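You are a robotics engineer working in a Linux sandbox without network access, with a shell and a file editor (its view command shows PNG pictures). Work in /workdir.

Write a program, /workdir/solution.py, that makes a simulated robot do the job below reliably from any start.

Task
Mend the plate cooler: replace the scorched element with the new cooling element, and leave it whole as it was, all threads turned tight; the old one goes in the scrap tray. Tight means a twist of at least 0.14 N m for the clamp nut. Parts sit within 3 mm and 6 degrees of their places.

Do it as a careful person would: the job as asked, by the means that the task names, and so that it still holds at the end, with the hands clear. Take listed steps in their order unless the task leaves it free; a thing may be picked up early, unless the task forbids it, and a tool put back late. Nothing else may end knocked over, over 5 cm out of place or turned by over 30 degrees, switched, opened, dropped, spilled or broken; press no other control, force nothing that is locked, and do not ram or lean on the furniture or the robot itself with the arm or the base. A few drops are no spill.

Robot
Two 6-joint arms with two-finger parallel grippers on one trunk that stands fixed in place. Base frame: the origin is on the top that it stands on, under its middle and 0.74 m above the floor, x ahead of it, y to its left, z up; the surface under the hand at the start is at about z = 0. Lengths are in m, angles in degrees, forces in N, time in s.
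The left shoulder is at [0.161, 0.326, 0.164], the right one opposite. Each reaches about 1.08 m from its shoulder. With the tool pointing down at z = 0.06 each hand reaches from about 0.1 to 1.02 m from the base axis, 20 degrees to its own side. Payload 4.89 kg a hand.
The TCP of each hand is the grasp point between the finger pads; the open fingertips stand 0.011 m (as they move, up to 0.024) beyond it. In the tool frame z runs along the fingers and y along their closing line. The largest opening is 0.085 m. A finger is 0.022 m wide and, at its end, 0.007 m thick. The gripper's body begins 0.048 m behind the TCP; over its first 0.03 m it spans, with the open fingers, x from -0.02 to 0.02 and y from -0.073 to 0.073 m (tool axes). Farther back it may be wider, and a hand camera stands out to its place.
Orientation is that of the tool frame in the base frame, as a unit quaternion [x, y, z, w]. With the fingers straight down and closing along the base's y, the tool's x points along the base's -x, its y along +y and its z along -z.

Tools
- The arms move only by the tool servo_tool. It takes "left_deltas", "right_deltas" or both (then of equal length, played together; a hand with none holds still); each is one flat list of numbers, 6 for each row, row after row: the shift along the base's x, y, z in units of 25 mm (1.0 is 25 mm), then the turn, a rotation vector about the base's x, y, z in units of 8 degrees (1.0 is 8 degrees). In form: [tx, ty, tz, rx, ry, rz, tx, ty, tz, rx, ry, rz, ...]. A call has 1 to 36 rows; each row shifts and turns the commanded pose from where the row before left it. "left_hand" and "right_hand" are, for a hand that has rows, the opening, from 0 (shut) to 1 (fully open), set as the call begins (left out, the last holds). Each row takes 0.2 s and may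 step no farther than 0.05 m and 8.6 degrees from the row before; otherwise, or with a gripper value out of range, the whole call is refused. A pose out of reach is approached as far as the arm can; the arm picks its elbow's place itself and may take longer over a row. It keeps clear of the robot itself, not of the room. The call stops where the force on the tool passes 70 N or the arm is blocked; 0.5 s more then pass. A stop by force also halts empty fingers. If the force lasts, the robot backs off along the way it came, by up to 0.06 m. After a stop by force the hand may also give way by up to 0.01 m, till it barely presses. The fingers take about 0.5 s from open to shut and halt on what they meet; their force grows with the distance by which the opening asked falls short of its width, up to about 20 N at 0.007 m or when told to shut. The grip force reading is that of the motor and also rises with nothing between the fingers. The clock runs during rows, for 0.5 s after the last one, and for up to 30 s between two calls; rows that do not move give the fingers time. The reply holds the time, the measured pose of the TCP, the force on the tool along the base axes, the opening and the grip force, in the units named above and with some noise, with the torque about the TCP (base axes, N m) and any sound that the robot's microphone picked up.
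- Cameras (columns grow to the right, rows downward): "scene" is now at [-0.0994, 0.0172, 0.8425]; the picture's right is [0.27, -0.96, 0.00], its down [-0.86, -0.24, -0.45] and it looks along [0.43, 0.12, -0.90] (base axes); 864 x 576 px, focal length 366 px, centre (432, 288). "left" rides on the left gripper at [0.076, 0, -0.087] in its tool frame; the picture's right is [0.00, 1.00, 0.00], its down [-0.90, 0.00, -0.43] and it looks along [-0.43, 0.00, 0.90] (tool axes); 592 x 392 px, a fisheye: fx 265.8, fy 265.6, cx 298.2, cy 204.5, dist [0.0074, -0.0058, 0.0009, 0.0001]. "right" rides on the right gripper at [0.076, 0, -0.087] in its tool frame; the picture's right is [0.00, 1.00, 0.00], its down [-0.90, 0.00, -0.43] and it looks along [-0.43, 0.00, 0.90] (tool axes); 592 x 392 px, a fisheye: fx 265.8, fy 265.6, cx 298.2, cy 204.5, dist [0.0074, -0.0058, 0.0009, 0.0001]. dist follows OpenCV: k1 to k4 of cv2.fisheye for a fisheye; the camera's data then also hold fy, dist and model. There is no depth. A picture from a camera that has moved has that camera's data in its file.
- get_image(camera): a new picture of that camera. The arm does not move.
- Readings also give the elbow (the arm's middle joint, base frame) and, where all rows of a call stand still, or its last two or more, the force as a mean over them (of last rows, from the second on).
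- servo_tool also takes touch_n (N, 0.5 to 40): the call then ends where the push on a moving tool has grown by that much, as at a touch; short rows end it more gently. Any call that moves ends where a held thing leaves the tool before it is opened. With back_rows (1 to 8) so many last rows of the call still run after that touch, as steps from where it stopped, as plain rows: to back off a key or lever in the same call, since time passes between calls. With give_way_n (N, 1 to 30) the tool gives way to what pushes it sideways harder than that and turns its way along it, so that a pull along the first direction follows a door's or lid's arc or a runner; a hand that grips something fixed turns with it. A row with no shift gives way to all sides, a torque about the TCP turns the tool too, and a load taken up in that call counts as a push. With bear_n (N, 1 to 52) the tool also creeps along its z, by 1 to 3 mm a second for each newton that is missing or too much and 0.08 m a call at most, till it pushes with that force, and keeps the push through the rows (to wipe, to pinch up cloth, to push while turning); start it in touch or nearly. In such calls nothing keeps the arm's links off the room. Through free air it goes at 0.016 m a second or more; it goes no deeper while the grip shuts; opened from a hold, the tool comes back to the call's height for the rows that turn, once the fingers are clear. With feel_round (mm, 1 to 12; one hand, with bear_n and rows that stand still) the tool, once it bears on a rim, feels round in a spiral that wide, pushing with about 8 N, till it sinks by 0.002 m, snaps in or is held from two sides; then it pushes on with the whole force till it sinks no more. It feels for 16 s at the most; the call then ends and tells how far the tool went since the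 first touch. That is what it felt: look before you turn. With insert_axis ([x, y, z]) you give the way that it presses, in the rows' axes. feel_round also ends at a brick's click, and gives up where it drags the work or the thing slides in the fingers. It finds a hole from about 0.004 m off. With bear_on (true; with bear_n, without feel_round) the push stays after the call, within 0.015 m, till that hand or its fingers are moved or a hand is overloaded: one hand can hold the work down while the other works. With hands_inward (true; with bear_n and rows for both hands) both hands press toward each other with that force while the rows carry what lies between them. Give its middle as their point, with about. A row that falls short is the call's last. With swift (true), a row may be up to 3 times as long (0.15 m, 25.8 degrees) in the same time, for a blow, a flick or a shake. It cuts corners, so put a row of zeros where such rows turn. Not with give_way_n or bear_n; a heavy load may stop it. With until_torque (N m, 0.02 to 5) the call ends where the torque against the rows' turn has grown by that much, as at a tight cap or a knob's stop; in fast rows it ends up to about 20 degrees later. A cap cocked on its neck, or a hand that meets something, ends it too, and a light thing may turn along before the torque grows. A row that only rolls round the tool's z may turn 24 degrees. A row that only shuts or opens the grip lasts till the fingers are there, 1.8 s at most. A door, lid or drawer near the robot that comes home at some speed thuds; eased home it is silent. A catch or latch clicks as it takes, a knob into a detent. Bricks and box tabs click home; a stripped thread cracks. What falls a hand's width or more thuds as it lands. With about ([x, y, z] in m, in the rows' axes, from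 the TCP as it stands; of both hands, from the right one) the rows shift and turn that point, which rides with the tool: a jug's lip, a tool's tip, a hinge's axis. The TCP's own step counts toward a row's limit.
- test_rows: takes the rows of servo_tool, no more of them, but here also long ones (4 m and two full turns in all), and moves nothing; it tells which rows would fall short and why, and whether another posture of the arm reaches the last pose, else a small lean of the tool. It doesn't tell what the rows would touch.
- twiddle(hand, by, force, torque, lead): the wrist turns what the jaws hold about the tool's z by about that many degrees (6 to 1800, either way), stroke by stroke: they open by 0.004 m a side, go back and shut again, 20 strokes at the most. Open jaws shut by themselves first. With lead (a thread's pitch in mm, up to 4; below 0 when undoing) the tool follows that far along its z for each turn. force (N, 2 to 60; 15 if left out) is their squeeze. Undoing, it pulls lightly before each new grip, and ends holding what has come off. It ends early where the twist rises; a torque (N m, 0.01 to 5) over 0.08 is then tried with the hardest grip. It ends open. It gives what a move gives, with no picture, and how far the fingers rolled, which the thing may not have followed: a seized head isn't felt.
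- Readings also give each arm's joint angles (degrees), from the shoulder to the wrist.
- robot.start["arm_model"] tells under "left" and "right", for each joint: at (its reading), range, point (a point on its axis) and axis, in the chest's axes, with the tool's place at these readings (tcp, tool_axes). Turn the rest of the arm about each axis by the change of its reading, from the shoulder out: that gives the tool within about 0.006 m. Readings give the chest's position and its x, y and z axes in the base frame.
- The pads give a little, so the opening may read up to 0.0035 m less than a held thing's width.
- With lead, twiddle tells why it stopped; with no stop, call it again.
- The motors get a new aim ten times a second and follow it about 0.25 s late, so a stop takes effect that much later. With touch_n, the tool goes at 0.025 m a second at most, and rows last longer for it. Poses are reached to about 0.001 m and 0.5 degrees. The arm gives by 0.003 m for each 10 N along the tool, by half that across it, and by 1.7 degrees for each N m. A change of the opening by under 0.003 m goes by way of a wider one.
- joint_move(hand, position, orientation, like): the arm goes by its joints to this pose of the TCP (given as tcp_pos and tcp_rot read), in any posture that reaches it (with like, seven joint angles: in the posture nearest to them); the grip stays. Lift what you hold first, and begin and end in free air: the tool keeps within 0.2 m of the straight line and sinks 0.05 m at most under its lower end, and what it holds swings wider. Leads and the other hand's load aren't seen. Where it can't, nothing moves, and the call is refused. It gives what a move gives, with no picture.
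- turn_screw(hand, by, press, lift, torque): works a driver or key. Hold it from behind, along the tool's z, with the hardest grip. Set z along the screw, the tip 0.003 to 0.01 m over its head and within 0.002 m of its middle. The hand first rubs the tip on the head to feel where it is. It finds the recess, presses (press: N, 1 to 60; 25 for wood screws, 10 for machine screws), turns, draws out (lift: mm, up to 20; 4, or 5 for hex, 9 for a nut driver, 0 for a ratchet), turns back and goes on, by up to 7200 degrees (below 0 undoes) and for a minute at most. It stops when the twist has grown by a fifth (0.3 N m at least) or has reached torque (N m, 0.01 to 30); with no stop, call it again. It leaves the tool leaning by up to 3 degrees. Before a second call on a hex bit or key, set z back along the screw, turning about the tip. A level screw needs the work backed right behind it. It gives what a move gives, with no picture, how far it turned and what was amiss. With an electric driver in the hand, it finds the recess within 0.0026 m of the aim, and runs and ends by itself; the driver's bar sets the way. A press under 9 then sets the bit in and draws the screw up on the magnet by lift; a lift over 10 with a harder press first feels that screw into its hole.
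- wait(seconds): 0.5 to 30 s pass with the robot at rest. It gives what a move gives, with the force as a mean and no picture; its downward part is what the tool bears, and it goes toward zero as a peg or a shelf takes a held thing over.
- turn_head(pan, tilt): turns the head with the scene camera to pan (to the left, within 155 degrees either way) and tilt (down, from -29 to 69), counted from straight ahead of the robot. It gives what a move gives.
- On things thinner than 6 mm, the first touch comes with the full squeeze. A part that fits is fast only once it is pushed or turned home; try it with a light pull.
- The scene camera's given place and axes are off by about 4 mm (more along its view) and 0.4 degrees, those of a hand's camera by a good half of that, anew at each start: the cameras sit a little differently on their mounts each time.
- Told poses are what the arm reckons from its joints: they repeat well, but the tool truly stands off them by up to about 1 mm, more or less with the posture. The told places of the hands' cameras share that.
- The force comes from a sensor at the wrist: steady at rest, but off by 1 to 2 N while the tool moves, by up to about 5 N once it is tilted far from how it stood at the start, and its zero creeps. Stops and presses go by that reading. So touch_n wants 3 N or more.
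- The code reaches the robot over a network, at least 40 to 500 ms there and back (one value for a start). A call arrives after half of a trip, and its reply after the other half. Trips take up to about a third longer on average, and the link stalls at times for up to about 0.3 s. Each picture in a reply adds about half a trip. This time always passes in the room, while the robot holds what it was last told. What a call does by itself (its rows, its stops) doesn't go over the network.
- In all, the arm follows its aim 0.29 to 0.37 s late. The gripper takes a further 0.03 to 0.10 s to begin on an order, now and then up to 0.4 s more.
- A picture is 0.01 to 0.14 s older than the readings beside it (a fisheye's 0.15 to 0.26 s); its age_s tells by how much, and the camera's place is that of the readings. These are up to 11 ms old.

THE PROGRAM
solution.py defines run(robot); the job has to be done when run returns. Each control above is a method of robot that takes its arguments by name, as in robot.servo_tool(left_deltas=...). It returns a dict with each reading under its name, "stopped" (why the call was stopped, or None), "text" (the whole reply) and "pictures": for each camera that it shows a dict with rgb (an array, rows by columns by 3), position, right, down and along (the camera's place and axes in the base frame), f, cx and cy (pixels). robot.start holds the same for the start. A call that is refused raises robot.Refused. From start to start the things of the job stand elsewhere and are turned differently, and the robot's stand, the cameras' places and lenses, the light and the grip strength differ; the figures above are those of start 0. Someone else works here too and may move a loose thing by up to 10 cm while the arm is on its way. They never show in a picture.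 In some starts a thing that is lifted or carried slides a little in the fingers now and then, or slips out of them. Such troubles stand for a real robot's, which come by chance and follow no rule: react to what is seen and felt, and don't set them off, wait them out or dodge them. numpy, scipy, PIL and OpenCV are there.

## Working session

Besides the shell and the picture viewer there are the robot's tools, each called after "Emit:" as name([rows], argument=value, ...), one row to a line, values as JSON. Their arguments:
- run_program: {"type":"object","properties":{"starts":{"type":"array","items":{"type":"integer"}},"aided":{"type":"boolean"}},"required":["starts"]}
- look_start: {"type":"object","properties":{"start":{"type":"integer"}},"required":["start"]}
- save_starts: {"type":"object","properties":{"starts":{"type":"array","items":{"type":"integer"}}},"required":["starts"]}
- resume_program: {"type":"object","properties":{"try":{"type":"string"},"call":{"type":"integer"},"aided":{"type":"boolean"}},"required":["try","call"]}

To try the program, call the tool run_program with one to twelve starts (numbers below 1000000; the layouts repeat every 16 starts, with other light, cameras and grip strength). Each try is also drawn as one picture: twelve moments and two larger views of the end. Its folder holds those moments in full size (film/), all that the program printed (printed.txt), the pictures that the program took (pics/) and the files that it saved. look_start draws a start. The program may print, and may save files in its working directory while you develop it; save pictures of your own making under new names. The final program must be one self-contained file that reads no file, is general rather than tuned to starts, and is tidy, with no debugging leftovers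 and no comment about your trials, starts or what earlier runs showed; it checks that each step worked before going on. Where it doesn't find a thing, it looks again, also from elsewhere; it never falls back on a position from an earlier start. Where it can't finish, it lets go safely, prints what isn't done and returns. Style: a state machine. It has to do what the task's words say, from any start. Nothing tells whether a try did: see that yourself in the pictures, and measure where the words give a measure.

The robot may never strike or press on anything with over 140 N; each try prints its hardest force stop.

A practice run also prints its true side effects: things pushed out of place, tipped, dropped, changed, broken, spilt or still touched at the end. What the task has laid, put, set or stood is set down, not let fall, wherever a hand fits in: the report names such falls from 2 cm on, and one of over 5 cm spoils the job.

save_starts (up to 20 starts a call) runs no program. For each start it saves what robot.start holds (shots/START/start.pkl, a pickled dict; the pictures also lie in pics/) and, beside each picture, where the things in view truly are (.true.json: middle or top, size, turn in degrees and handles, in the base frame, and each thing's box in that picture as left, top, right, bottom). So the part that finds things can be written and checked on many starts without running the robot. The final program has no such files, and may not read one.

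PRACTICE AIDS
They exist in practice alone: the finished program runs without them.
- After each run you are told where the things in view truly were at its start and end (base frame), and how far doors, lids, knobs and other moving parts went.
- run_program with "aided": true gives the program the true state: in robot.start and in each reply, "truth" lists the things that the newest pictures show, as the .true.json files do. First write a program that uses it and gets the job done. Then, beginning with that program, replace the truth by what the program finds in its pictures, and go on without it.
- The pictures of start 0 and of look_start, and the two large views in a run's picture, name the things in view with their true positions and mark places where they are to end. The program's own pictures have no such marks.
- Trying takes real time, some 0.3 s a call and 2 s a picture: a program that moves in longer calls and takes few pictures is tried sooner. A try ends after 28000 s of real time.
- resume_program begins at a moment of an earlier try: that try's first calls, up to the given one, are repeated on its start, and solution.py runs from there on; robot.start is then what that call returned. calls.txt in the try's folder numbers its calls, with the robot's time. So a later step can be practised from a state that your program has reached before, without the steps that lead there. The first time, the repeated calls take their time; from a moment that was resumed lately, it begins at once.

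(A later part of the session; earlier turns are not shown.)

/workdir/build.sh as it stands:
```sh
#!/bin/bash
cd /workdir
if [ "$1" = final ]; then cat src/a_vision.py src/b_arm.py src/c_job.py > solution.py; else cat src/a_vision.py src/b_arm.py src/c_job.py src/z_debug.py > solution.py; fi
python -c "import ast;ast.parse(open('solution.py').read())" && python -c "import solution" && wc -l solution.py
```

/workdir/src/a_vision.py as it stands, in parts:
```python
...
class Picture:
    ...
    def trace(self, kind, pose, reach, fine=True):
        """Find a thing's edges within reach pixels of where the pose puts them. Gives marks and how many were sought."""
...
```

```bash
        part, kind = self.part, self.part.kind
        if kind is NUT and apart(part.pose, self.seat(part)) < 3 * MM and tilt(part.pose) < 10:
            return self.unscrew
        heights, sighted, part.place = self.heights(part), part.place == "sighted", "astray"
        grasp, hindrance = self.best_grasp(kind, part.pose, heights)
        if hindrance == np.inf:
            raise Stuck(f"the {kind.name} lies out of reach")
        self.failed.append(grasp.hand.copy())
        grasp.snug &= not self.on_cooler(part.pose)
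        if grasp.snug:
            grasp = self.confirm(part, grasp.hand[3], sighted)
        roomy = kind.symmetry and apart(part.pose, self.cooler) < 0.02
        self.go_round(kind, part.pose, grasp, FULL_OPENING if roomy else room_for(kind))
        self.arm.grasp(kind)
        self.take(part.pose, grasp)
        return self.next_step

    def confirm(self, part, yaw, feel):
        """Measure a part that lies flat, its height by touch if need be. Gives the grasp nearest to a yaw."""
        kind = part.kind
        if feel:
            top = self.probe(pose_at(part.pose, part.pose[2] + kind.height, yaw), below=3 * MM)
            if top is None:
                raise Setback(f"the {kind.name} is not felt where it was seen")
            part.pose[2] = top - kind.height
        height = TRAVEL if kind.symmetry else 0.1
        self.travel(pose_at(part.pose, self.floor + height, yaw), width=room_for(kind))
        picture = self.look()
        found = fit([picture], kind, fit([picture], kind, part.pose).pose)
        if found.support < kind.proof or picture.cover(kind, found.pose) < 0.4:
            raise Setback(f"the {kind.name} does not lie where it did")
        part.pose = found.pose
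        part.pose[3] = nearest(found.pose[3], yaw, kind.symmetry) if kind.symmetry else yaw
        return plain_grasp(kind, part.pose)

    # ------------------------------------------------------------ states: putting parts down

    def set_down(self, hand, leeway):
        """Lower the held part toward a pose of the hand till it is borne, and let go."""
        self.travel(raised(hand, leeway))
        if self.arm.touch_down(hand[2] - 0.015) is None:
            raise Setback(f"nothing bears the {self.part.kind.name}")
        self.part.pose = carried(self.grip.inside, hand)
        self.arm.release()

    def lay_aside(self):
        part, kind, grip = self.part, self.part.kind, self.grip
        heights = self.heights(part)
        spot = self.bare_spot(kind, heights)

        def cost(hand):
            return self.hindrance(kind, hand, heights) + self.best_grasp(kind, carried(grip.inside, hand), heights)[1]

        hand = min((grip.resting(kind, spot + [0, 0, 0, yaw, 0, 0]) for yaw in (0, 90, 180, 270)), key=cost)
        try:
            if grip.snug:
                self.hover(hand)
                beside = spot - [*turned((kind.half / 2, 0), hand[3]), 0, 0, 0, 0]
                if self.look().share("board", beside, kind.half) < 0.8:
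                    raise Setback("something lies on the spot")
            self.set_down(hand, 0.012 if grip.snug else 0.03)
        except Setback:
            self.board.avoid(placed(kind.body, spot))
            raise
        part.place = "aside" if grip.snug else "astray"
        return self.next_step

    def scrap(self):
        if not self.see_tray(self.tray):
            self.lay_aside()
            self.find_tray()
            return self.next_step
        floor = pose_at(self.tray, self.tray[2] + TRAY_FLOOR, self.cooler[3])
        self.set_down(self.grip.resting(OLD_ELEMENT, floor), 0.025)
        self.old.place = "astray"
        if self.tray_is_filled():
            self.old.place = "tray"
        return self.next_step

    # ------------------------------------------------------------ states: fitting parts

    def bring_over(self, yaw, rim):
        """Bring the held part over its seat, just above a rim. Gives the pose of the hand with the part home."""
        kind, seat = self.part.kind, self.seat(self.part)
        home = self.grip.resting(kind, pose_at(seat, seat[2], yaw))
        above = raised(home, self.floor + rim + 6 * MM - seat[2])
        if kind is NEW_ELEMENT:     # it cannot be made out against the white plate
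            self.hover(home + [*turned((0.06, 0), yaw), 0, 0, 0, 0])
        else:
            self.travel(above)
        moved = slide(self.grip.picture, self.look(), kind, carried(self.grip.inside, self.grip.hand))
        if moved > 1.2 and self.tries < TRIES / 2:
            self.grip.snug = False
            raise Setback(f"the {kind.name} has slid in the fingers")
        if kind is NEW_ELEMENT:
            self.travel(above)
        return home

    def feel_for_hole(self):
        self.arm.stay(3, bear_n=6, feel_round=3)

    def fit_on(self):
        arm, part, kind = self.arm, self.part, self.part.kind
        home = self.bring_over(self.cooler[3], kind.seat + kind.height if kind is NEW_ELEMENT else STUD_TOP)[2]
        arm.touch_down(home - 3 * MM, force=4)
        if arm.z > home + 1.5 * MM:
            self.feel_for_hole()
            arm.touch_down(home - 3 * MM, force=4)
        if arm.z > home + 3 * MM:
            self.grip.snug = False
            self.take(carried(self.grip.inside, arm.pose), self.grip)
            raise Setback(f"the {kind.name} does not go home")
        arm.release()
        part.pose, part.place = self.seat(part), "astray"
        self.check_seat(part)
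        return self.next_step

    def check_seat(self, part):
        """Take a part as fitted if its top is at the right height or, for a collar, if it is seen on its stud."""
        kind, top = part.kind, raised(self.seat(part), part.kind.height)
        felt = top[2] if kind is COLLAR else self.probe(top)
        picture = self.measure_cooler()
        if felt is None or abs(felt - top[2]) > 1.5 * MM or kind is COLLAR and picture.cover(kind, self.seat(part)) < 0.3:
            raise Setback(f"the {kind.name} does not sit well")
        part.place = "fitted"

    def start_nut(self):
        """Set the nut on its stud and turn it till a pull shows that the thread has taken it."""
        arm = self.arm
        low, high = arm.yaw_limits(self.seat(self.part))
        on_rim = self.bring_over(high, STUD_TOP)[2] + STUD_TOP - NUT.seat
        arm.touch_down(on_rim - 8 * MM)
        if arm.z > on_rim - 1.3 * MM:
            self.feel_for_hole()
        for _ in range(3):
            z = arm.z
            arm.level(z - MM)
            arm.roll_to(low, until_torque=0.08)
            if self.thread_holds():
                arm.level(z - MM)
                arm.load, self.part.place = None, "started"
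                return self.next_step
            arm.roll_to(high)
            arm.touch_down(on_rim - 8 * MM)
        self.grip.snug = False
        raise Setback("the nut does not take the thread")

    def run_down(self):
        """Turn a started nut down in long, light strokes, then tight."""
        arm, part, seat = self.arm, self.part, self.seat(self.part)
        low, high = arm.yaw_limits(seat)
        if apart(arm.pose, seat) > 3 * MM or arm.z > seat[2] + NUT.hold + 8 * MM:
            nut = pose_at(seat, seat[2] + 2 * MM, high)
            self.go_round(NUT, nut, plain_grasp(NUT, nut), room_for(NUT))
        for _ in range(9):
            arm.roll_to(high, wait=1, width=2 * NUT.half + 10 * MM)
            arm.move(pose_at(seat, max(arm.aim[2] - PITCH * (high - low) / 360, seat[2] + NUT.hold), high))
            arm.grasp(NUT, width=2 * NUT.half - 3.7 * MM)
            if arm.roll_to(low, until_torque=0.08):
                break
        part.pose, part.place = seat, "astray"
        if not any(arm.tighten() for _ in range(4)):
            raise Setback("the nut does not get tight")
        self.check_seat(part)
        return self.next_step

    # ------------------------------------------------------------ states: the end

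    def inspect(self):
        """Try both nuts once more and see that the scorched element still lies in the tray."""
        for nut in map(self.seat, self.nuts):
            self.go_round(NUT, nut, plain_grasp(NUT, nut), room_for(NUT))
            if not any(self.arm.tighten() for _ in range(2)):
                raise Setback("a nut is not tight")
        self.find_tray()
        if not self.tray_is_filled():
            self.old.place = "astray"
            self.plan.append((self.old, "tray"))
            raise Setback("the scorched element is not in the tray")
        print("The cooler is mended.")
        return self.withdraw

    def give_up(self):
        doings = {"aside": "take off the", "tray": "scrap the", "fitted": "fit the"}
        left = [f"{doings[goal]} {part.kind.name}" for part, goal in self.plan]
        print("Not done:", ", ".join(left + ["the last check"]) + ".")
        if self.arm.load:
            try:
                self.lay_aside()
            except (Setback, Stuck):
                self.arm.load = None
                self.arm.touch_down(self.floor)
        return self.withdraw

    def withdraw(self):
        self.arm.release()
        self.arm.level(max(self.arm.z, OVERVIEW), step=0.015)


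def run(robot):
    Job(robot).run()
E
cat > /tmp/e.py <<'E'
import sys; sys.path.insert(0,'/workdir/dev')
from ed import edit
edit('a_vision.py',
('''STUD_TOP = 101 * MM         # above the board
''','''STUD_TOP = 101 * MM         # above the board
STUD = cylinder(2, 0, STUD_TOP / MM)
TRAY_WALL = block(2, 50, 0, 18) + [48 * MM, 0, 0]
TRAY_FLOOR = 4 * MM
'''),
('''0, 14.7), 90,
             top=Face([sides("white", 49.55 * MM, 14.7 * MM)]))''','''0, 14.7), 90,
             top=Face([sides("white", 49.55 * MM, 14.7 * MM)]), proof=0.55)'''))
E
python /tmp/e.py
cat > src/z_debug.py <<'E'


# ================= development wrapper =================
import time as _time, pickle as _pickle, traceback as _tb, os as _os, io as _io
np.set_printoptions(suppress=True, precision=1, linewidth=220)
_K = np.array([1000, 1000, 1000, 1, 1, 1])
_DROPS = []


class _Spy:
    def __init__(s, robot):
        s._r = robot; s.start = robot.start; s.Refused = robot.Refused; s.n = 0; s.pic = 0; s.truth = {}; s.t0 = _time.time(); s.clock = 0
        s.f = open('trace.txt', 'w')
    def log(s, *a):
        print(*a, file=s.f, flush=True)
    def __getattr__(s, name):
        def call(**kw):
            rep = getattr(s._r, name)(**kw); s.n += 1
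            if name == 'get_image':
                s.pic += 1
                T = [f"{t['name']}:{np.round(np.array(t['centre']) * 1000).astype(int).tolist()},{t.get('yaw')},{t.get('tilt')}".replace(' ', '') for t in rep.get('truth', []) if 'centre' in t and any(k in t['name'] for k in ('nut', 'collar', 'guard', 'fan', 'sink', 'element', 'plate', 'tray'))]
                new = [t for t in T if t not in s.truth]; s.truth = {t: 1 for t in T} | {t: 1 for t in s.truth if not any(t.split(':')[0] == u.split(':')[0] for u in T)}
                s.log(f'  #{s.n} pic', ' '.join(new)); return rep
            s.clock = rep['clock']
            o = {k: round(float(v), 2) for k, v in kw.items() if 'deltas' not in k and k != 'hand'}
            d = np.array(kw.get('right_deltas', [0] * 6)).reshape(-1, 6)
            extra = [l for l in rep['text'].split('\n') if l and not l.startswith(('left', 'right', 'chest', 'head', 'clock', 'stopped'))]
            p = pose_of(rep['right_tcp_pos'], Rotation.from_quat(rep['right_tcp_rot']) * FINGERS_DOWN) * _K
            s.log(f"  #{s.n} t={rep['clock']:.0f} {name[:5]} {len(d)}r d={(d.sum(0) * ROW_UNITS * _K)[[0,1,2,5]]} {o or ''} p={p[:3]} {p[3:].round().astype(int)} F={rep['right_wrist_force']} Tz={rep['right_wrist_torque'][2]} w={rep['right_opening'] * 1000:.1f} g={rep['right_gripper_force']} {(rep['stopped'] or '')[:150]} {extra or ''}".replace('right_hand', 'h'))
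            return rep
        return call


_KINDS = {k.name: k for k in (NUT, COLLAR, GUARD, FAN, SINK, NEW_ELEMENT, OLD_ELEMENT)}


def _freeze(job):
    d = {k: v for k, v in vars(job).items() if k not in ('robot', 'arm', 'grip', 'parts', 'plan', 'nuts', 'old', 'new', 'board')}
    d['P'] = [{k: v for k, v in vars(p).items() if k != 'kind'} for p in job.parts]
    d['plan'] = [(job.parts.index(p), g) for p, g in job.plan]
    a = job.arm
    d['A'] = dict(aim=a.aim, target=a.target, tare=a.tare, load=a.load and a.load.name, start={k: job.robot.start[k] for k in ('arm_model', 'chest position')})
    if job.board is not None:
        import zlib
        d['B'] = (job.board.floor, job.board.places[0, 0].copy(), job.board.ground.shape, zlib.compress(job.board.ground.tobytes()))
    if job.grip: d['G'] = {k: v for k, v in vars(job.grip).items() if k != 'picture'}
    return _pickle.loads(_pickle.dumps(d))


def _thaw(job, d):
    A = d.pop('A'); a = job.arm
    a.aim, a.target, a.tare, a.load = A['aim'], A['target'], A['tare'], _KINDS.get(A['load'])
    for p, v in zip(job.parts, d.pop('P')): vars(p).update(v)
    job.plan = [(job.parts[i], g) for i, g in d.pop('plan')]
    if 'B' in d:
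        import zlib
        b = job.board = Board.__new__(Board); b.floor, o, shape, z = d.pop('B')
        b.ground = np.frombuffer(zlib.decompress(z)).reshape(shape).copy()
        b.places = o + Board.CELL * np.stack(np.meshgrid(np.arange(shape[0]), np.arange(shape[1]), indexing='ij'), -1)
    G = d.pop('G', None)
    vars(job).update(d)
    if G:
        job.grip = Grasp(**G); job.grip.picture = job.snapshot() if a.load else None


def _harness(spy, holder):
    """Practice only: open the fingers in mid-carry, as _DROPS says: (plan steps left, phase, share of the way)."""
    rng = np.random.default_rng(int(spy.start['pictures']['right']['rgb'].sum()) if spy.start.get('pictures') else 1)
    todo = _DROPS(rng) if callable(_DROPS) else list(_DROPS)
    spy.log('DROPS', todo)
    plain = Arm.play
    def play(arm, path, width=None, **options):
        job = holder[0]
        if arm.load and job.plan and len(path) > 2:
            shift = path[-1] - arm.aim
            phase = 'carry' if np.hypot(*shift[:2]) > 0.05 else 'up' if shift[2] > 0.02 else 'down' if shift[2] < -0.01 else None
            for entry in todo:
                if entry[0] == len(job.plan) and entry[1] == phase:
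                    todo.remove(entry); cut = min(int(entry[2] * len(path)), len(path) - 2); kind = arm.load
                    if cut: plain(arm, path[:cut])
                    arm.load = None; spy.log('DROP', kind.name, entry); G['print'](f'drop {kind.name} {phase}')
                    plain(arm, path[cut:cut + 2], width=2 * kind.half + 0.006)
                    arm.level(max(arm.aim[2], job.floor + TRAVEL)); arm.load = kind
                    return plain(arm, [arm.aim] * 3, width=0.0)
        return plain(arm, path, width, **options)
    G = globals(); Arm.play = play


def run(robot):
    spy = _Spy(robot); G = globals(); plain = print; states = {}; holder = []; depth = [0]
    def both(*a):
        spy.log('PRINT', *a)
        if not str(a[0]).endswith((': aside', ': fitted', ': tray')): plain(f'[{spy.n}]', str(a[0]).replace('Trying again: the ', '~')[:90], *a[1:])
    G['print'] = lambda *a, **k: plain(*a, **k) if k else both(*a)
    def wrap(owner, name, show, quiet=False):
        f = owner[name] if isinstance(owner, dict) else getattr(owner, name)
        def g(*a, **k):
            depth[0] += quiet
            try: r = f(*a, **k)
            finally: depth[0] -= quiet
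            if not depth[0]: spy.log('   ', name, show(a, r))
            return r
        owner.__setitem__(name, g) if isinstance(owner, dict) else setattr(owner, name, g)
    P = lambda p: None if p is None else np.round(np.asarray(p) * _K[:len(p)], 1).tolist()
    wrap(G, 'fit', lambda a, r: f'{a[1].name} {np.round(r.pose * _K, 2).tolist()} {r.support:.2f}')
    wrap(G, 'slide', lambda a, r: f'{a[2].name} {r:.2f}')
    wrap(G, 'fit_mount', lambda a, r: f'{np.round(r[0] * _K, 2).tolist()} {np.round(r[1] * _K, 2).tolist()} {r[2]:.2f}', True)
    wrap(G, 'locate', lambda a, r: f'{a[1].name} line {P(a[2][0])}..{P(a[2][-1])} r={a[3]} -> {P(r)}' + ('' if r is None else f' mid {P(a[1].middle(r))} tilt {tilt(r):.0f}'), True)
    wrap(G, 'sightings', lambda a, r: f'{a[1].name} {[P(p) for p in r]}', True)
    wrap(Picture, 'search', lambda a, r: f'{a[1].name} {[P(p[:4]) for p in r]}')
    wrap(Picture, 'share', lambda a, r: f'{a[1]} {r:.2f}')
    wrap(Picture, 'cover', lambda a, r: f'{a[1].name} {r:.2f}')
    wrap(Job, 'probe', lambda a, r: f'{None if r is None else round((r - a[1][2]) * 1000, 1)}')
    wrap(Job, 'best_grasp', lambda a, r: f'{P(r[0].hand)} pitch {r[0].pitch}->{r[0].rest} snug {r[0].snug} cost {r[1]:.1f}')
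    for name in STATES:
        def deco(f, name=name):
            def g(self):
                spy.log(f'STATE {name} {self.part.kind.name if self.plan else ""} left={len(self.plan)} call={spy.n} real={_time.time() - spy.t0:.0f}')
                _pickle.dump((self.mount, self.board_colour), open('cal.pkl', 'wb'))
                states[spy.n] = _freeze(self)
                open('states.pkl', 'wb').write(_pickle.dumps(states))
                return f(self)
            return g
        setattr(Job, name, deco(getattr(Job, name)))
    try:
        if '_RESUME' in G:
            d = _pickle.loads(_RESUME); spy.start = {**d['A']['start'], **robot.start}; spy.n = _RESUME_CALL
            job = Job(spy); _thaw(job, d); job.make_room = getattr(job, _RESUME_STATE)
        else:
            job = Job(spy)
        holder.append(job)
        if _DROPS: _harness(spy, holder)
        job.run()
    except Exception:
        plain(_tb.format_exc()[-700:]); spy.log(_tb.format_exc())
    plain(f'end t={spy.clock:.0f} calls={spy.n} real={_time.time() - spy.t0:.0f}')


STATES = ['make_room', 'find_cooler', 'calibrate', 'survey', 'search', 'unscrew', 'lift_off', 'lay_aside', 'scrap', 'pick_up', 'fit_on', 'start_nut', 'run_down', 'inspect', 'give_up', 'withdraw']
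E
./build.sh; python -m pyflakes solution.py 2>&1 | head; cat > /tmp/t.py <<'E'
import sys; sys.path.insert(0,'/workdir')
from solution import *
np.set_printoptions(suppress=True,precision=1)
K=np.array([1000]*3+[1]*3)
for kind,way in ((GUARD,(10,0,0)),(GUARD,(10,180,0)),(GUARD,(0,90,0)),(COLLAR,(0,90,0)),(NUT,(0,90,0)),(NUT,(0,180,0)),(SINK,(0,15,10))):
    pose=kind.lying(np.array([.3,0,.03]),attitude([0,0,0,*way])); G=grasps(kind,pose); print(kind.name,way,len(G))
    for g in sorted(G,key=lambda g:tilt(g.hand))[:2]:
        h=g.resting(kind,pose_at((.3,0),0.,0))
        print('  ',g.hand*K,g.pitch,g.rest,g.snug,'err',abs(placed(kind.body,carried(g.inside,g.hand))-placed(kind.body,pose)).max()<1e-6,'rest',h*K,carried(g.inside,h)*K,'low',placed(hand_points(kind),h)[:,2].min()*1000)
E
python /tmp/t.py
```

```text
1599 solution.py
python3.13: No module named pyflakes
guard (10, 0, 0) 20
   [300.   -0.   45.8  10.    0.    0. ] 0 0 True err True rest [300.    0.   20.5   0.    0.    0. ] [300.   0.   0.   0.   0.   0.] low 1.9406417112888472
   [300.   -0.   45.8 100.    0.    0. ] 0 0 True err True rest [300.    0.   20.5   0.    0.    0. ] [300.   0.   0. -90.   0.   0.] low 1.9406417112888505
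guard (10, 180, 0) 8
   [298.8  -6.5  48.8  80.   34.5  -6.1] -35 55 False err True rest [318.8   0.   36.1   0.    0.   55. ] [304.7   0.   29.5 -90.    0.  -90. ] low 16.439327512821112
   [306.5  -1.2  48.8 170.    6.1  34.5] -35 55 False err True rest [318.8   0.   36.1   0.    0.   55. ] [304.7   0.   29.5   0.    0.  -90. ] low 16.439327512821098
guard (0, 90, 0) 2
   [300.  -16.9  35.2  90.   35.    0. ] -35 55 False err True rest [305.2   0.   21.6   0.    0.   55. ] [300.   0.   0. -90.   0.  -0.] low 1.9406417112888505
   [300.  -18.8  30.6 -90.   55.    0. ] 55 -35 False err True rest [299.4   0.   23.5   0.    0.  -35. ] [300.   0.   0.  90.   0.   0.] low 1.9406417112888505
collar (0, 90, 0) 28
   [300.   11.5  50.9 -90.  -35.    0. ] -35 55 False err True rest [320.9   0.   17.    0.    0.   55. ] [300.   0.  11. -90. 180.  -0.] low -5.510672487165705
   [300.  -11.5  50.9  90.   35.    0. ] -35 55 False err True rest [320.9   0.   17.    0.    0.   55. ] [300.   0.   0. -90.   0.  -0.] low -5.510672487165705
clamp nut (0, 90, 0) 14
   [300.  -11.5  47.6  90.   35.    0. ] -35 55 False err True rest [317.6   0.   19.    0.    0.   55. ] [300.   0.   0. -90.   0.  -0.] low -3.5106724871669033
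   [304.6 -11.5  47.   85.2  35.4  13.1] -35 55 False err True rest [317.6   0.   19.    0.    0.   55. ] [300.   0.   0. -75.   0.  -0.] low -3.5106724871669104
clamp nut (0, 180, 0) 48
   [300.  -11.5  50.5  90.   35.    0. ] -35 55 False err True rest [320.5   0.   21.9   0.    0.   55. ] [307.5   0.   10.4 -90.    0.  -90. ] low -0.610672487178901
   [303.  -11.1  50.5 105.   33.8   9.1] -35 55 False err True rest [320.5   0.   21.9   0.    0.   55. ] [307.5   0.   10.4 -75.    0.  -90. ] low -0.6106724871789044
heat sink (0, 15, 10) 20
   [302.   -0.6  41.2  91.7  -5.1   9.7] 20 20 False err True rest [302.3   0.   23.1   0.    0.   20. ] [300.   0.   0. -90.   0.   0.] low 1.9604278075456387
   [302.   -0.6  41.2 -88.3  -5.1   9.7] -20 -20 False err True rest [297.7   0.   23.1   0.    0.  -20. ] [300.   0.   0.  90.   0.   0.] low 1.9604278075456318
```

```bash
cd /workdir; cat > drops.sh <<'E'
#!/bin/bash
# dev build with N random practice drops
cd /workdir; ./build.sh
cat >> solution.py <<P

_DROPS = lambda rng: [(int(left), str(rng.choice(['up', 'carry', 'carry', 'down'])), float(rng.uniform(0.1, 0.9))) for left in rng.choice(${2:-np.arange(1, 17)}, $1, replace=False)]
P
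E
chmod +x drops.sh; ./drops.sh 3
```

```text
1599 solution.py
```

Emit:
run_program(starts=[40,41], aided=true)

```text
start 40: the program ran to its end; ended at 568 s after 363 calls; force stops 0; side effects: none; picture: runs/015_start40/film.png
truly, at the start (base frame, m): cooling element middle [0.265, 0.36, 0.022], turned -90.0 degrees; heat sink middle [0.3, 0.17, 0.053], turned -90.0 degrees; square fan middle [0.3, 0.17, 0.075], turned -90.0 degrees; filter guard middle [0.3, 0.17, 0.09], turned -90.0 degrees; stud collar middle [0.325, 0.195, 0.1], turned -90.0 degrees; stud collar middle [0.275, 0.145, 0.1], turned -90.0 degrees; clamp nut middle [0.325, 0.195, 0.113], turned -90.0 degrees; clamp nut middle [0.275, 0.145, 0.113], turned -90.0 degrees; scrap tray top [0.27, -0.05, 0.015], turned 90.0 degrees; grey work sock middle [0.391, 0.701, 0.003], its own corners (two of the hem, then the upper outer ends) [[0.575, 0.649, 0.006], [0.391, 0.79, 0.001], [0.189, 0.693, 0.002], [0.227, 0.622, 0.005]], the middle of its top edge [0.413, 0.689, 0.002], 100% lying open; cold plate middle [0.3, 0.17, 0.062], turned -90.0 degrees; cooler leaflet middle [0.615, 0.17, 0.133], turned -90.0 degrees; beige project board middle [0.34, 0.17, 0.01], turned -90.0 degrees; scrap tray middle [0.27, -0.05, 0.02], turned -90.0 degrees; grey work sock middle [0.391, 0.826, 0.003], its own corners (two of the hem, then the upper outer ends) [[0.575, 0.774, 0.006], [0.391, 0.915, 0.001], [0.189, 0.818, 0.002], [0.227, 0.747, 0.005]], the middle of its top edge [0.413, 0.814, 0.002], 100% lying open
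truly, at the end (base frame, m): cooling element middle [0.265, 0.36, 0.022], turned -90.0 degrees; heat sink middle [0.379, -0.136, 0.023], turned -90.0 degrees; square fan middle [0.378, -0.037, 0.021], turned -90.0 degrees; filter guard middle [0.439, 0.297, 0.016], turned -90.0 degrees; stud collar middle [0.399, 0.045, 0.017], turned -53.0 degrees; stud collar middle [0.377, 0.297, 0.017], turned -109.0 degrees; clamp nut middle [0.357, 0.044, 0.019], turned 157.0 degrees; clamp nut middle [0.32, 0.297, 0.019], turned 156.0 degrees; scorched element middle [0.269, -0.049, 0.017], turned -90.0 degrees; scrap tray top [0.27, -0.05, 0.015], turned 90.0 degrees; scrap tray middle [0.27, -0.05, 0.02], turned -90.0 degrees; cold plate middle [0.299, 0.17, 0.062], turned -90.0 degrees; beige project board middle [0.34, 0.17, 0.01], turned -90.0 degrees; orange t-shirt middle [0.363, -0.357, 0.048], its own corners (two of the hem, then the upper outer ends) [[0.354, -0.263, 0.007], [0.382, -0.368, 0.006], [0.233, -0.277, 0.016], [0.422, -0.288, 0.005]], the middle of its top edge [0.33, -0.468, 0.009], 12% lying open; cooler leaflet middle [0.615, 0.17, 0.133], turned -90.0 degrees
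[185] drop collar carry
[188] ~collar has slipped out of the fingers.
[300] drop heat sink down
[303] ~heat sink has slipped out of the fingers.
[338] ~scorched element has slipped out of the fingers.
[360] Stopping: there is no room for the scorched element on the board.
[360] Not done: scrap the scorched element, fit the new element, fit the heat sink, fit the fan, fit the guard, fit the collar, fit the collar, fit the clamp nut, fit the clamp nut, the last check.
end t=568 calls=363 real=583

start 41: the program ran to its end; ended at 604 s after 349 calls; force stops 0; side effects: none; picture: runs/015_start41/film.png
truly, at the start (base frame, m): cooling element middle [0.265, 0.36, 0.022], turned -90.0 degrees; heat sink middle [0.3, 0.17, 0.053], turned -90.0 degrees; square fan middle [0.3, 0.17, 0.075], turned -90.0 degrees; filter guard middle [0.3, 0.17, 0.09], turned -90.0 degrees; stud collar middle [0.325, 0.195, 0.1], turned -90.0 degrees; stud collar middle [0.275, 0.145, 0.1], turned -90.0 degrees; clamp nut middle [0.325, 0.195, 0.113], turned -90.0 degrees; clamp nut middle [0.275, 0.145, 0.113], turned -90.0 degrees; scrap tray top [0.27, -0.05, 0.015], turned 90.0 degrees; cold plate middle [0.3, 0.17, 0.062], turned -90.0 degrees; cooler leaflet middle [0.615, 0.17, 0.133], turned -90.0 degrees; beige project board middle [0.34, 0.17, 0.01], turned -90.0 degrees; scrap tray middle [0.27, -0.05, 0.02], turned -90.0 degrees; grey work sock middle [0.391, 0.701, 0.003], its own corners (two of the hem, then the upper outer ends) [[0.575, 0.649, 0.006], [0.391, 0.79, 0.001], [0.189, 0.693, 0.002], [0.227, 0.622, 0.005]], the middle of its top edge [0.413, 0.689, 0.002], 100% lying open
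truly, at the end (base frame, m): cooling element middle [0.265, 0.36, 0.022], turned -90.0 degrees; heat sink middle [0.348, -0.033, 0.028], turned -85.0 degrees; square fan middle [0.424, 0.295, 0.021], turned -90.0 degrees; filter guard middle [0.399, -0.04, 0.016], turned -90.0 degrees; stud collar middle [0.364, 0.295, 0.017], turned -58.0 degrees; stud collar middle [0.299, 0.043, 0.017], turned -39.0 degrees; clamp nut middle [0.356, 0.043, 0.019], turned 158.0 degrees; clamp nut middle [0.321, 0.295, 0.019], turned 157.0 degrees; scorched element middle [0.301, 0.169, 0.039], turned -91.0 degrees; scrap tray top [0.266, -0.05, 0.015], turned 92.0 degrees; scrap tray middle [0.266, -0.05, 0.02], turned -88.0 degrees; cold plate middle [0.301, 0.169, 0.062], turned -90.0 degrees; beige project board middle [0.34, 0.17, 0.01], turned -90.0 degrees; cooler leaflet middle [0.615, 0.17, 0.133], turned -90.0 degrees; orange t-shirt middle [0.363, -0.357, 0.048], its own corners (two of the hem, then the upper outer ends) [[0.354, -0.263, 0.007], [0.382, -0.368, 0.006], [0.233, -0.277, 0.016], [0.422, -0.288, 0.005]], the middle of its top edge [0.33, -0.468, 0.009], 12% lying open
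[226] drop guard up
[229] ~guard has slipped out of the fingers.
[298] ~heat sink has slipped out of the fingers.
[321] drop heat sink carry
[324] ~heat sink has slipped out of the fingers.
[346] Stopping: there is no room for the heat sink on the board.
[346] Not done: take off the heat sink, scrap the scorched element, fit the new element, fit the heat sink, fit the fan, fit the guard, fit the collar, fit the collar, fit the clamp nut, fit the clamp nut, the last check.
end t=604 calls=349 real=598
```

```bash
cd /workdir; cat > tr.sh <<'E'
#!/bin/bash
# tr.sh RUN FROM TO : trace lines between two calls
awk -v a=$2 -v b=$3 '/^  #/{n=substr($1,2)+0} n>=a&&n<=b' /workdir/runs/$1/trace.txt | grep -v " 1r d=\[0. 0. 0. 0.\]  p=" | sed 's/servo //; s/stopped in row/STOP/; s/(right hand): the force on the tool changed by as much as was asked.*//; s/  */ /g; s/\[ /[/g' | cut -c1-${4:-170}
E
chmod +x tr.sh; ./tr.sh 015_start41 280 349 | grep -v "pic $"
```

```text
 #280 t=470 15r d=[-0.1 -0.1 72. -0.1] {'touch_n': 3.5} p=[301.8 168.6 159. ] [0 0 0] F=[0.2, -0.2, -0.9] Tz=-0.02 w=58.9 g=33.3 
STATE lay_aside fan left=11 call=280 real=488
 best_grasp [423.8, 294.9, 32.6, 0.0, 0.0, 0.0] pitch 0->0 snug True cost 0.0
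 best_grasp [423.8, 294.9, 32.6, 0.0, 0.0, 0.0] pitch 0->0 snug True cost 0.0
 best_grasp [423.8, 294.9, 32.6, 0.0, 0.0, -0.0] pitch 0->0 snug True cost 0.0
 best_grasp [423.8, 294.9, 32.6, 0.0, 0.0, -0.0] pitch 0->0 snug True cost 0.0
 #281 t=472 6r d=[122.4 126.6 -0.2 -0.1] p=[424. 294.6 158. ] [0 0 0] F=[-0.1, -0.7, -0.8] Tz=0.0 w=58.9 g=32.7 
 #283 pic squarefan:[423,295,147],-90.0,0
 share board 1.00
 #284 t=474 1r d=[0.1 0.1 0. -0.1] p=[423.9 294.9 158.6] [0 0 0] F=[0.1, -0.9, -0.5] Tz=0.0 w=58.9 g=32.6 
 #285 t=476 6r d=[0.1 0. -113.6 0.1] p=[424.4 295. 45.1] [0 0 0] F=[0.3, -0.3, -0.2] Tz=0.02 w=58.9 g=33.3 
 #286 t=478 10r d=[-0.1 -0. -27. 0.1] {'touch_n': 3.0} p=[424.4 295.3 32.7] [0 0 0] F=[0.3, -0.1, 0.8] Tz=0.01 w=58.9 g=32.6 STOP 7 
 #287 t=480 1r d=[0. 0. 0. 0.] {'h': 0.84} p=[424.4 295.3 32.7] [0 0 0] F=[0.2, -0.2, 0.8] Tz=0.01 w=72.0 g=0.0 
PRINT fan: aside
STATE lift_off heat sink left=10 call=287 real=496
 #288 t=482 9r d=[-0.2 -0.2 125.9 0.1] p=[424.3 294.9 158.3] [0 0 0] F=[-0.2, -0.8, -0.4] Tz=-0.01 w=72.0 g=0.2 
 #289 t=484 5r d=[-46.5 -126.7 0.1 -0.1] p=[377.6 168.6 158.5] [0 0 0] F=[0.2, 0.7, -0.1] Tz=-0.01 w=72.0 g=0.1 
 #291 pic squarefan:[424,295,21],-90.0,0
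 fit plate [301.65, 168.22, 11.6, 0.03, 0.0, 0.0] 1.00
 #292 t=486 3r d=[-75.9 -0.2 0.1 0.2] {'h': 0.84} p=[301.7 168.1 158.5] [0 0 0] F=[0.5, -0.7, -0.1] Tz=0.0 w=72.0 g=0.1 
 #293 t=488 4r d=[0. 0.1 -68.5 -0.1] p=[302. 168.4 90.2] [0 0 0] F=[0.3, -0.6, 0.6] Tz=0.01 w=72.0 g=0.0 
 #294 t=490 6r d=[-0.1 -0.1 -28. -0.1] {'touch_n': 6.0} p=[302.1 168.2 62. ] [0 0 0] F=[0.1, -0.4, 0.2] Tz=0.0 w=72.0 g=0.0 
 #295 t=492 1r d=[0. 0. 0. 0.] {'h': 0.0} p=[302.1 168.6 62.2] [0 0 0] F=[0.4, 0.0, 0.8] Tz=-0.01 w=58.9 g=32.7 
 #298 t=498 20r d=[-0.1 0. 96.5 0.1] {'touch_n': 3.5} p=[301.9 168.4 155.3] [0 0 0] F=[0.7, -0.3, 0.4] Tz=0.0 w=0.0 g=26.9 STOP 20 (right hand): the held thing left the t
PRINT Trying again: the heat sink has slipped out of the fingers.
STATE search heat sink left=10 call=298 real=509
 #299 t=499 2r d=[0. 0. 28.3 0. ] p=[302. 168.3 182.9] [0 0 0] F=[-0.1, 0.1, -0.4] Tz=-0.02 w=0.0 g=26.4 
 #300 t=501 4r d=[65.8 -70.1 48.3 0.1] {'h': 0.0} p=[367.7 98.3 231.5] [0 0 0] F=[0.4, -0.7, 0.2] Tz=0.01 w=0.0 g=26.4 
 #302 pic heatsink:[300,170,54],-90.0,0
 #303 t=504 4r d=[-64.9 70. 0.1 0.1] {'h': 0.0} p=[302.6 167.9 230.9] [0 0 0] F=[0.7, -0.9, 0.0] Tz=-0.02 w=0.0 g=26.8 
 #306 t=506 4r d=[65. 70.3 0.4 -0.2] {'h': 0.0} p=[368.1 238.6 231.8] [0 0 0] F=[0.5, 0.0, 0.5] Tz=-0.01 w=0.0 g=26.7 
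 #309 t=509 3r d=[29.8 -70.2 -0.2 0.1] {'h': 0.0} p=[397.7 168.4 231.3] [0 0 0] F=[-0.1, -0.5, -0.3] Tz=0.0 w=0.0 g=27.1 
 locate heat sink line [301.7, 168.3, 34.6]..[301.7, 168.3, 124.6] r=0.022 -> None
 #312 t=520 4r d=[-96. -0.1 -47.8 0.2] {'h': 0.0} p=[301.8 168.2 183.6] [0 0 0] F=[0.3, -0.5, 0.4] Tz=0.0 w=0.0 g=26.5 
 #313 t=528 36r d=[-0. 0. -106.5 0.1] {'touch_n': 3.0} p=[302.4 168.5 89.5] [0 0 0] F=[0.2, -0.5, 1.5] Tz=0.0 w=0.0 g=22.5 STOP 34 
 probe 21.3
STATE pick_up heat sink left=10 call=313 real=536
 best_grasp [301.7, 168.3, 62.4, 0.1, 0.0, 0.0] pitch 0->0 snug True cost 0.0
 #314 t=530 7r d=[-0. 0. 94.1 0. ] p=[301.8 168.2 183. ] [0 0 0] F=[-0.1, 0.0, -0.3] Tz=-0.01 w=0.0 g=27.0 
 #315 t=531 1r d=[-0. 0. 0.2 -0. ] {'h': 1.0} p=[301.7 168.2 183.3] [0 0 0] F=[0.2, -0.4, -0.1] Tz=-0.01 w=85.1 g=0.1 
 #317 t=539 32r d=[-0. 0. -93. -0.1] {'touch_n': 5.0} p=[302. 168.5 90.5] [0 0 0] F=[0.7, -0.1, 0.0] Tz=0.01 w=85.1 g=0.0 
 #318 t=541 6r d=[-0.1 -0.1 -28. -0. ] {'touch_n': 6.0} p=[301.9 168.5 62.3] [0 0 0] F=[0.3, -0.7, 0.3] Tz=0.02 w=85.1 g=0.0 
 #319 t=543 1r d=[0. 0. 0. 0.] {'h': 0.0} p=[301.9 168.7 62.6] [0 0 0] F=[0.4, -0.6, 0.1] Tz=0.01 w=58.9 g=33.2 
 #320 t=549 25r d=[-0.1 -0.1 121.2 -0. ] {'touch_n': 3.5} p=[301.5 168.3 182.2] [0 0 0] F=[-0.1, 0.0, -0.8] Tz=-0.01 w=58.9 g=33.1 
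STATE lay_aside heat sink left=10 call=320 real=549
 best_grasp [390.8, -137.1, 32.1, 0.1, 0.0, 0.0] pitch 0->0 snug True cost 0.0
 best_grasp [390.8, -137.1, 32.1, 90.1, 0.0, 0.0] pitch 0->0 snug True cost 0.5
 best_grasp [390.8, -137.1, 32.1, 0.1, 0.0, -0.0] pitch 0->0 snug True cost 0.0
 best_grasp [390.8, -137.1, 32.1, 90.1, 0.0, -0.0] pitch 0->0 snug True cost 0.5
 #321 t=551 7r d=[56.8 -194.3 0.4 -0. ] p=[358.8 -26.1 183.3] [0 0 0] F=[0.2, 0.2, -0.7] Tz=0.01 w=58.9 g=32.7 
DROP heat sink (10, 'carry', 0.6522930513397562)
PRINT drop heat sink carry
 #322 t=552 2r d=[16.1 -55.5 0.1 -0. ] {'h': 0.76} p=[374.4 -81.9 182.9] [0 0 0] F=[0.1, -0.5, 0.0] Tz=-0.01 w=65.1 g=0.1 ['heard: thud']
 #323 t=553 2r d=[16.4 -55.4 0. 0.1] p=[390.5 -137.8 183. ] [0 0 0] F=[-0.3, 0.5, 0.1] Tz=0.01 w=65.1 g=0.1 
 #324 t=555 3r d=[0. 0. 0. 0.] {'h': 0.0} p=[390.5 -136.8 183.1] [0 0 0] F=[-0.1, 0.2, -0.1] Tz=0.0 w=0.0 g=26.7 
PRINT Trying again: the heat sink has slipped out of the fingers.
STATE search heat sink left=10 call=324 real=553
 #325 t=557 3r d=[45.8 0.3 48.5 -0.2] {'h': 0.0} p=[436.6 -137.2 231.9] [0 0 0] F=[0.5, -0.2, -0.3] Tz=-0.01 w=0.0 g=26.7 
 #327 pic heatsink:[351,-31,29],-85.0,11 filterguard:[398,-39,16],-90.0,0 scorchedelement:[301,169,39],-91.0,0 scraptray:[269,-50,20],-89.0,0
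 sightings heat sink [[351.9, -28.6, 23.6], [492.8, -326.9, 23.6]]
 #328 t=560 3r d=[-18.6 37.9 -48.2 0.1] {'h': 0.0} p=[417.8 -98.7 183.7] [0 0 0] F=[0.2, -0.7, 0.1] Tz=0.0 w=0.0 g=26.9 
 #331 t=563 4r d=[-64.9 69.9 -0.1 0.1] {'h': 0.0} p=[353.6 -29.4 183.6] [0 0 0] F=[0.1, -0.3, -0.5] Tz=-0.01 w=0.0 g=26.6 
 #334 t=566 4r d=[64.6 70.1 0. -0.2] {'h': 0.0} p=[417.7 41.1 183.2] [0 0 0] F=[0.0, -0.3, 0.1] Tz=0.01 w=0.0 g=26.3 
 #337 t=568 3r d=[30.1 -69.9 0. 0.1] {'h': 0.0} p=[447.7 -29. 183.4] [0 0 0] F=[-0.2, -0.1, -0.4] Tz=0.01 w=0.0 g=26.7 
 locate heat sink line [351.6, -25.4, 14.6]..[355.4, -65.0, 124.6] r=0.022 -> [353.6, -32.4, 17.9, 5.3, 0.2, -10.4] mid [351.4, -32.4, 29.7] tilt 10
STATE pick_up heat sink left=10 call=339 real=578
 best_grasp [351.7, -32.2, 41.1, 5.2, -1.6, 9.6] pitch 20->20 snug False cost 11.0
 #340 t=581 4r d=[-101.1 -3.5 0. 5.3] {'h': 0.84} p=[346.3 -32.4 184.1] [5 -2 9] F=[1.0, 0.4, -0.6] Tz=-0.01 w=72.5 g=0.0 
 #342 t=590 36r d=[0.1 0.1 -106.3 -0.1] {'touch_n': 5.0} p=[346.6 -32.7 75.6] [5 -2 9] F=[0.8, -0.3, 0.3] Tz=0.0 w=72.5 g=0.2 
 #343 t=591 3r d=[0. 0.1 -8.1 -0. ] {'touch_n': 5.0} p=[346.4 -32.4 67.7] [5 -2 9] F=[0.7, 0.1, 0.6] Tz=0.01 w=72.5 g=0.0 
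 #344 t=593 6r d=[5.1 0.1 -27.2 -0. ] {'touch_n': 6.0} p=[352.2 -32.3 40.8] [5 -2 9] F=[0.2, 0.0, 0.3] Tz=0.0 w=72.5 g=0.0 
 #345 t=595 1r d=[0. 0. 0. 0.] {'h': 0.0} p=[352.2 -32.3 40.9] [5 -2 9] F=[0.2, -0.1, 0.8] Tz=0.0 w=58.9 g=32.3 
 #346 t=597 4r d=[0. 0. 7.5 -0. ] {'give_way_n': 3.0} p=[352.1 -32.6 47.7] [5 -2 20] F=[0.6, 0.1, -0.7] Tz=-0.01 w=58.9 g=32.7 
STATE lay_aside heat sink left=10 call=346 real=594
PRINT Stopping: there is no room for the heat sink on the board.
STATE give_up heat sink left=10 call=346 real=594
PRINT Not done: take off the heat sink, scrap the scorched element, fit the new element, fit the heat sink, fit the fan, fit the guard, fit the collar, fit the collar, fi
STATE lay_aside heat sink left=10 call=346 real=594
 #347 t=598 13r d=[0. 0. -36.1 0. ] {'touch_n': 3.0} p=[352.2 -32.4 43.4] [5 -2 20] F=[1.1, 0.5, 0.7] Tz=0.03 w=58.9 g=32.6 STOP 4 
STATE withdraw heat sink left=10 call=347 real=595
 #348 t=600 1r d=[0. 0. 0. 0.] {'h': 0.84} p=[352.2 -32.4 43.4] [5 -2 20] F=[0.8, 0.1, -0.1] Tz=0.02 w=72.5 g=0.1 
 #349 t=604 16r d=[-0. -0.1 226.6 0. ] p=[352. -32.5 270.5] [5 -2 20] F=[0.3, 0.3, -0.7] Tz=0.0 w=72.5 g=0.0 
```

```bash
cd /workdir; ./tr.sh 015_start40 326 363 | grep -v "pic $"; python - <<'E'
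import pickle,zlib,numpy as np,cv2
ims=[]
for r in ('015_start40','015_start41'):
    S=pickle.load(open(f'/workdir/runs/{r}/states.pkl','rb')); d=S[max(S)]
    f,o,sh,z=d['B']; g=np.frombuffer(zlib.decompress(z)).reshape(sh)
    ims.append(np.uint8(np.where(g==0,255,np.where(g<.01,128,0)))[::-1,::-1])
cv2.imwrite('/workdir/v/m.png',cv2.resize(np.hstack(ims),None,fx=2,fy=2,interpolation=0))
E
```

```text
 #326 t=506 3r d=[-75.7 0. 0.3 -0. ] {'h': 0.62} p=[299.1 169.8 158.5] [0 0 -1] F=[0.6, -0.3, 0.3] Tz=0.0 w=52.8 g=0.0 
 #327 t=508 5r d=[-0.1 -0. -90.1 0.2] p=[299. 169.6 68.1] [0 0 0] F=[0.2, 0.0, 0.6] Tz=0.01 w=52.8 g=0.1 
 #328 t=509 2r d=[-0. 0. -8.9 -0.1] {'touch_n': 6.0} p=[299.1 169.6 59.3] [0 0 0] F=[0.4, 0.0, 0.5] Tz=0.01 w=52.8 g=0.0 
 #329 t=511 1r d=[0. 0. 0. 0.] {'h': 0.0} p=[299.1 169.6 59.3] [0 0 0] F=[0.6, 0.0, 0.9] Tz=0.01 w=40.1 g=39.2 
 #331 pic scorchedelement:[299,170,39],-91.0,0
 #332 t=517 20r d=[-0.1 0. 99. 0.2] {'touch_n': 3.5} p=[299. 169.3 159.2] [0 0 0] F=[0.3, -0.1, -0.1] Tz=-0.01 w=40.1 g=39.4 
STATE scrap scorched element left=9 call=332 real=541
 #333 t=519 8r d=[46.3 -219.3 22.6 -0. ] p=[345.8 -49.9 181.7] [0 0 0] F=[-0.2, 0.1, 0.0] Tz=0.01 w=40.1 g=40.0 
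 #335 pic scorchedelement:[346,-49,159],-90.0,0
 search scrap tray [[269.2, -49.8, 11.3, 0.0]]
 fit scrap tray [269.13, -49.57, 11.3, -0.0, 0.67, -0.12] 0.88
 #336 t=522 3r d=[-76.4 0.1 -23.2 -0. ] p=[269. -49.7 158.5] [0 0 0] F=[1.0, -0.3, 0.7] Tz=0.01 w=40.1 g=40.0 
 #337 t=523 5r d=[0.1 0.1 -95.1 -0. ] p=[268.9 -49.3 63.5] [0 0 0] F=[0.0, -0.3, 0.6] Tz=0.0 w=40.1 g=39.5 
 #338 t=525 14r d=[0.1 -0.1 -40.1 -0. ] {'touch_n': 3.0} p=[269. -49.5 45.4] [0 0 0] F=[0.3, -0.2, 0.1] Tz=0.0 w=0.0 g=30.5 STOP 9 (right hand): the held thing left the t
PRINT Trying again: the scorched element has slipped out of the fingers.
STATE search scorched element left=9 call=338 real=548
 #339 t=528 10r d=[0. 0. 137.9 0. ] p=[268.8 -49.8 183.2] [0 0 0] F=[0.4, -0.5, -0.1] Tz=0.0 w=0.0 g=29.9 
 #340 t=529 3r d=[46.1 0.1 48. -0.1] {'h': 0.0} p=[314.8 -49.9 231.1] [0 0 0] F=[-0.2, -0.1, 0.2] Tz=0.0 w=0.0 g=30.4 
 #342 pic scorchedelement:[269,-49,17],-90.0,0
 sightings scorched element [[268.9, -49.1, 13.8], [295.5, 117.7, 13.8]]
 #343 t=533 3r d=[18.9 -69.4 -47.8 -0.1] {'h': 0.0} p=[333.6 -118.9 183.9] [0 0 0] F=[0.4, 0.5, 0.4] Tz=0.02 w=0.0 g=29.9 
 #346 t=535 4r d=[-64.8 69.8 -0.4 -0.1] {'h': 0.0} p=[269.1 -49.5 183.1] [0 0 0] F=[0.6, -0.4, 0.2] Tz=0.01 w=0.0 g=30.1 
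 #349 t=538 4r d=[64.8 70.3 0.1 -0.1] {'h': 0.0} p=[334. 20.9 182.8] [0 0 0] F=[0.4, -0.2, -0.1] Tz=0.02 w=0.0 g=30.0 
 #352 t=540 3r d=[29.9 -70. 0.3 0.3] {'h': 0.0} p=[363.6 -48.8 183.5] [0 0 0] F=[0.6, 0.0, 0.3] Tz=0.01 w=0.0 g=30.8 
 locate scorched element line [268.8, -49.1, 14.3]..[257.4, -49.5, 124.3] r=0.022 -> [268.4, -49.1, 14.8, 0.1, -0.2, -1.0] mid [268.4, -49.1, 17.3] tilt 1
STATE pick_up scorched element left=9 call=354 real=567
 best_grasp [277.2, -49.1, 40.1, 0.1, -0.1, 35.0] pitch 35->35 snug False cost 36.8
 #355 t=547 5r d=[-86.6 -0.2 -0.1 0. ] {'h': 0.62} p=[277.7 -48. 183.7] [0 0 35] F=[0.5, -0.4, 0.4] Tz=-0.02 w=52.8 g=0.1 
 #357 t=556 36r d=[-0.2 -0.6 -107.6 -0. ] {'touch_n': 5.0} p=[277.5 -48.9 75.8] [0 0 35] F=[-0.1, -1.0, 0.4] Tz=-0.06 w=52.8 g=0.0 
 #358 t=559 9r d=[-0.2 -0.2 -26.8 -0. ] {'touch_n': 5.0} p=[277.8 -48.6 48.8] [0 0 35] F=[0.0, -0.7, 0.8] Tz=-0.03 w=52.8 g=0.1 
 #359 t=560 2r d=[-0.3 -0.2 -8.9 -0. ] {'touch_n': 6.0} p=[277.5 -48.5 40. ] [0 0 35] F=[-0.1, -1.0, 0.8] Tz=-0.06 w=52.8 g=0.0 
 #360 t=562 1r d=[0. 0. 0. 0.] {'h': 0.0} p=[277.4 -48.6 40.4] [0 0 35] F=[0.1, -0.6, 1.2] Tz=-0.04 w=40.1 g=40.3 
STATE lay_aside scorched element left=9 call=360 real=579
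PRINT Stopping: there is no room for the scorched element on the board.
STATE give_up scorched element left=9 call=360 real=579
PRINT Not done: scrap the scorched element, fit the new element, fit the heat sink, fit the fan, fit the guard, fit the collar, fit the collar, fit the clamp nut, fit the
STATE lay_aside scorched element left=9 call=360 real=579
 #361 t=563 10r d=[-0.1 -0.2 -28.8 -0. ] {'touch_n': 3.0} p=[277.6 -48.6 40.3] [0 0 35] F=[0.5, -0.8, 1.5] Tz=-0.05 w=40.1 g=39.8 STOP 2 
STATE withdraw scorched element left=9 call=361 real=580
 #362 t=564 1r d=[0. 0. 0. 0.] {'h': 0.62} p=[277.5 -48.6 40.3] [0 0 35] F=[0.1, -1.0, 0.4] Tz=-0.05 w=52.8 g=0.0 
 #363 t=568 16r d=[-0.2 -0.4 229.7 -0.1] p=[277.2 -49.2 270.5] [0 0 35] F=[0.1, -0.9, -0.2] Tz=-0.06 w=52.8 g=0.1 
```

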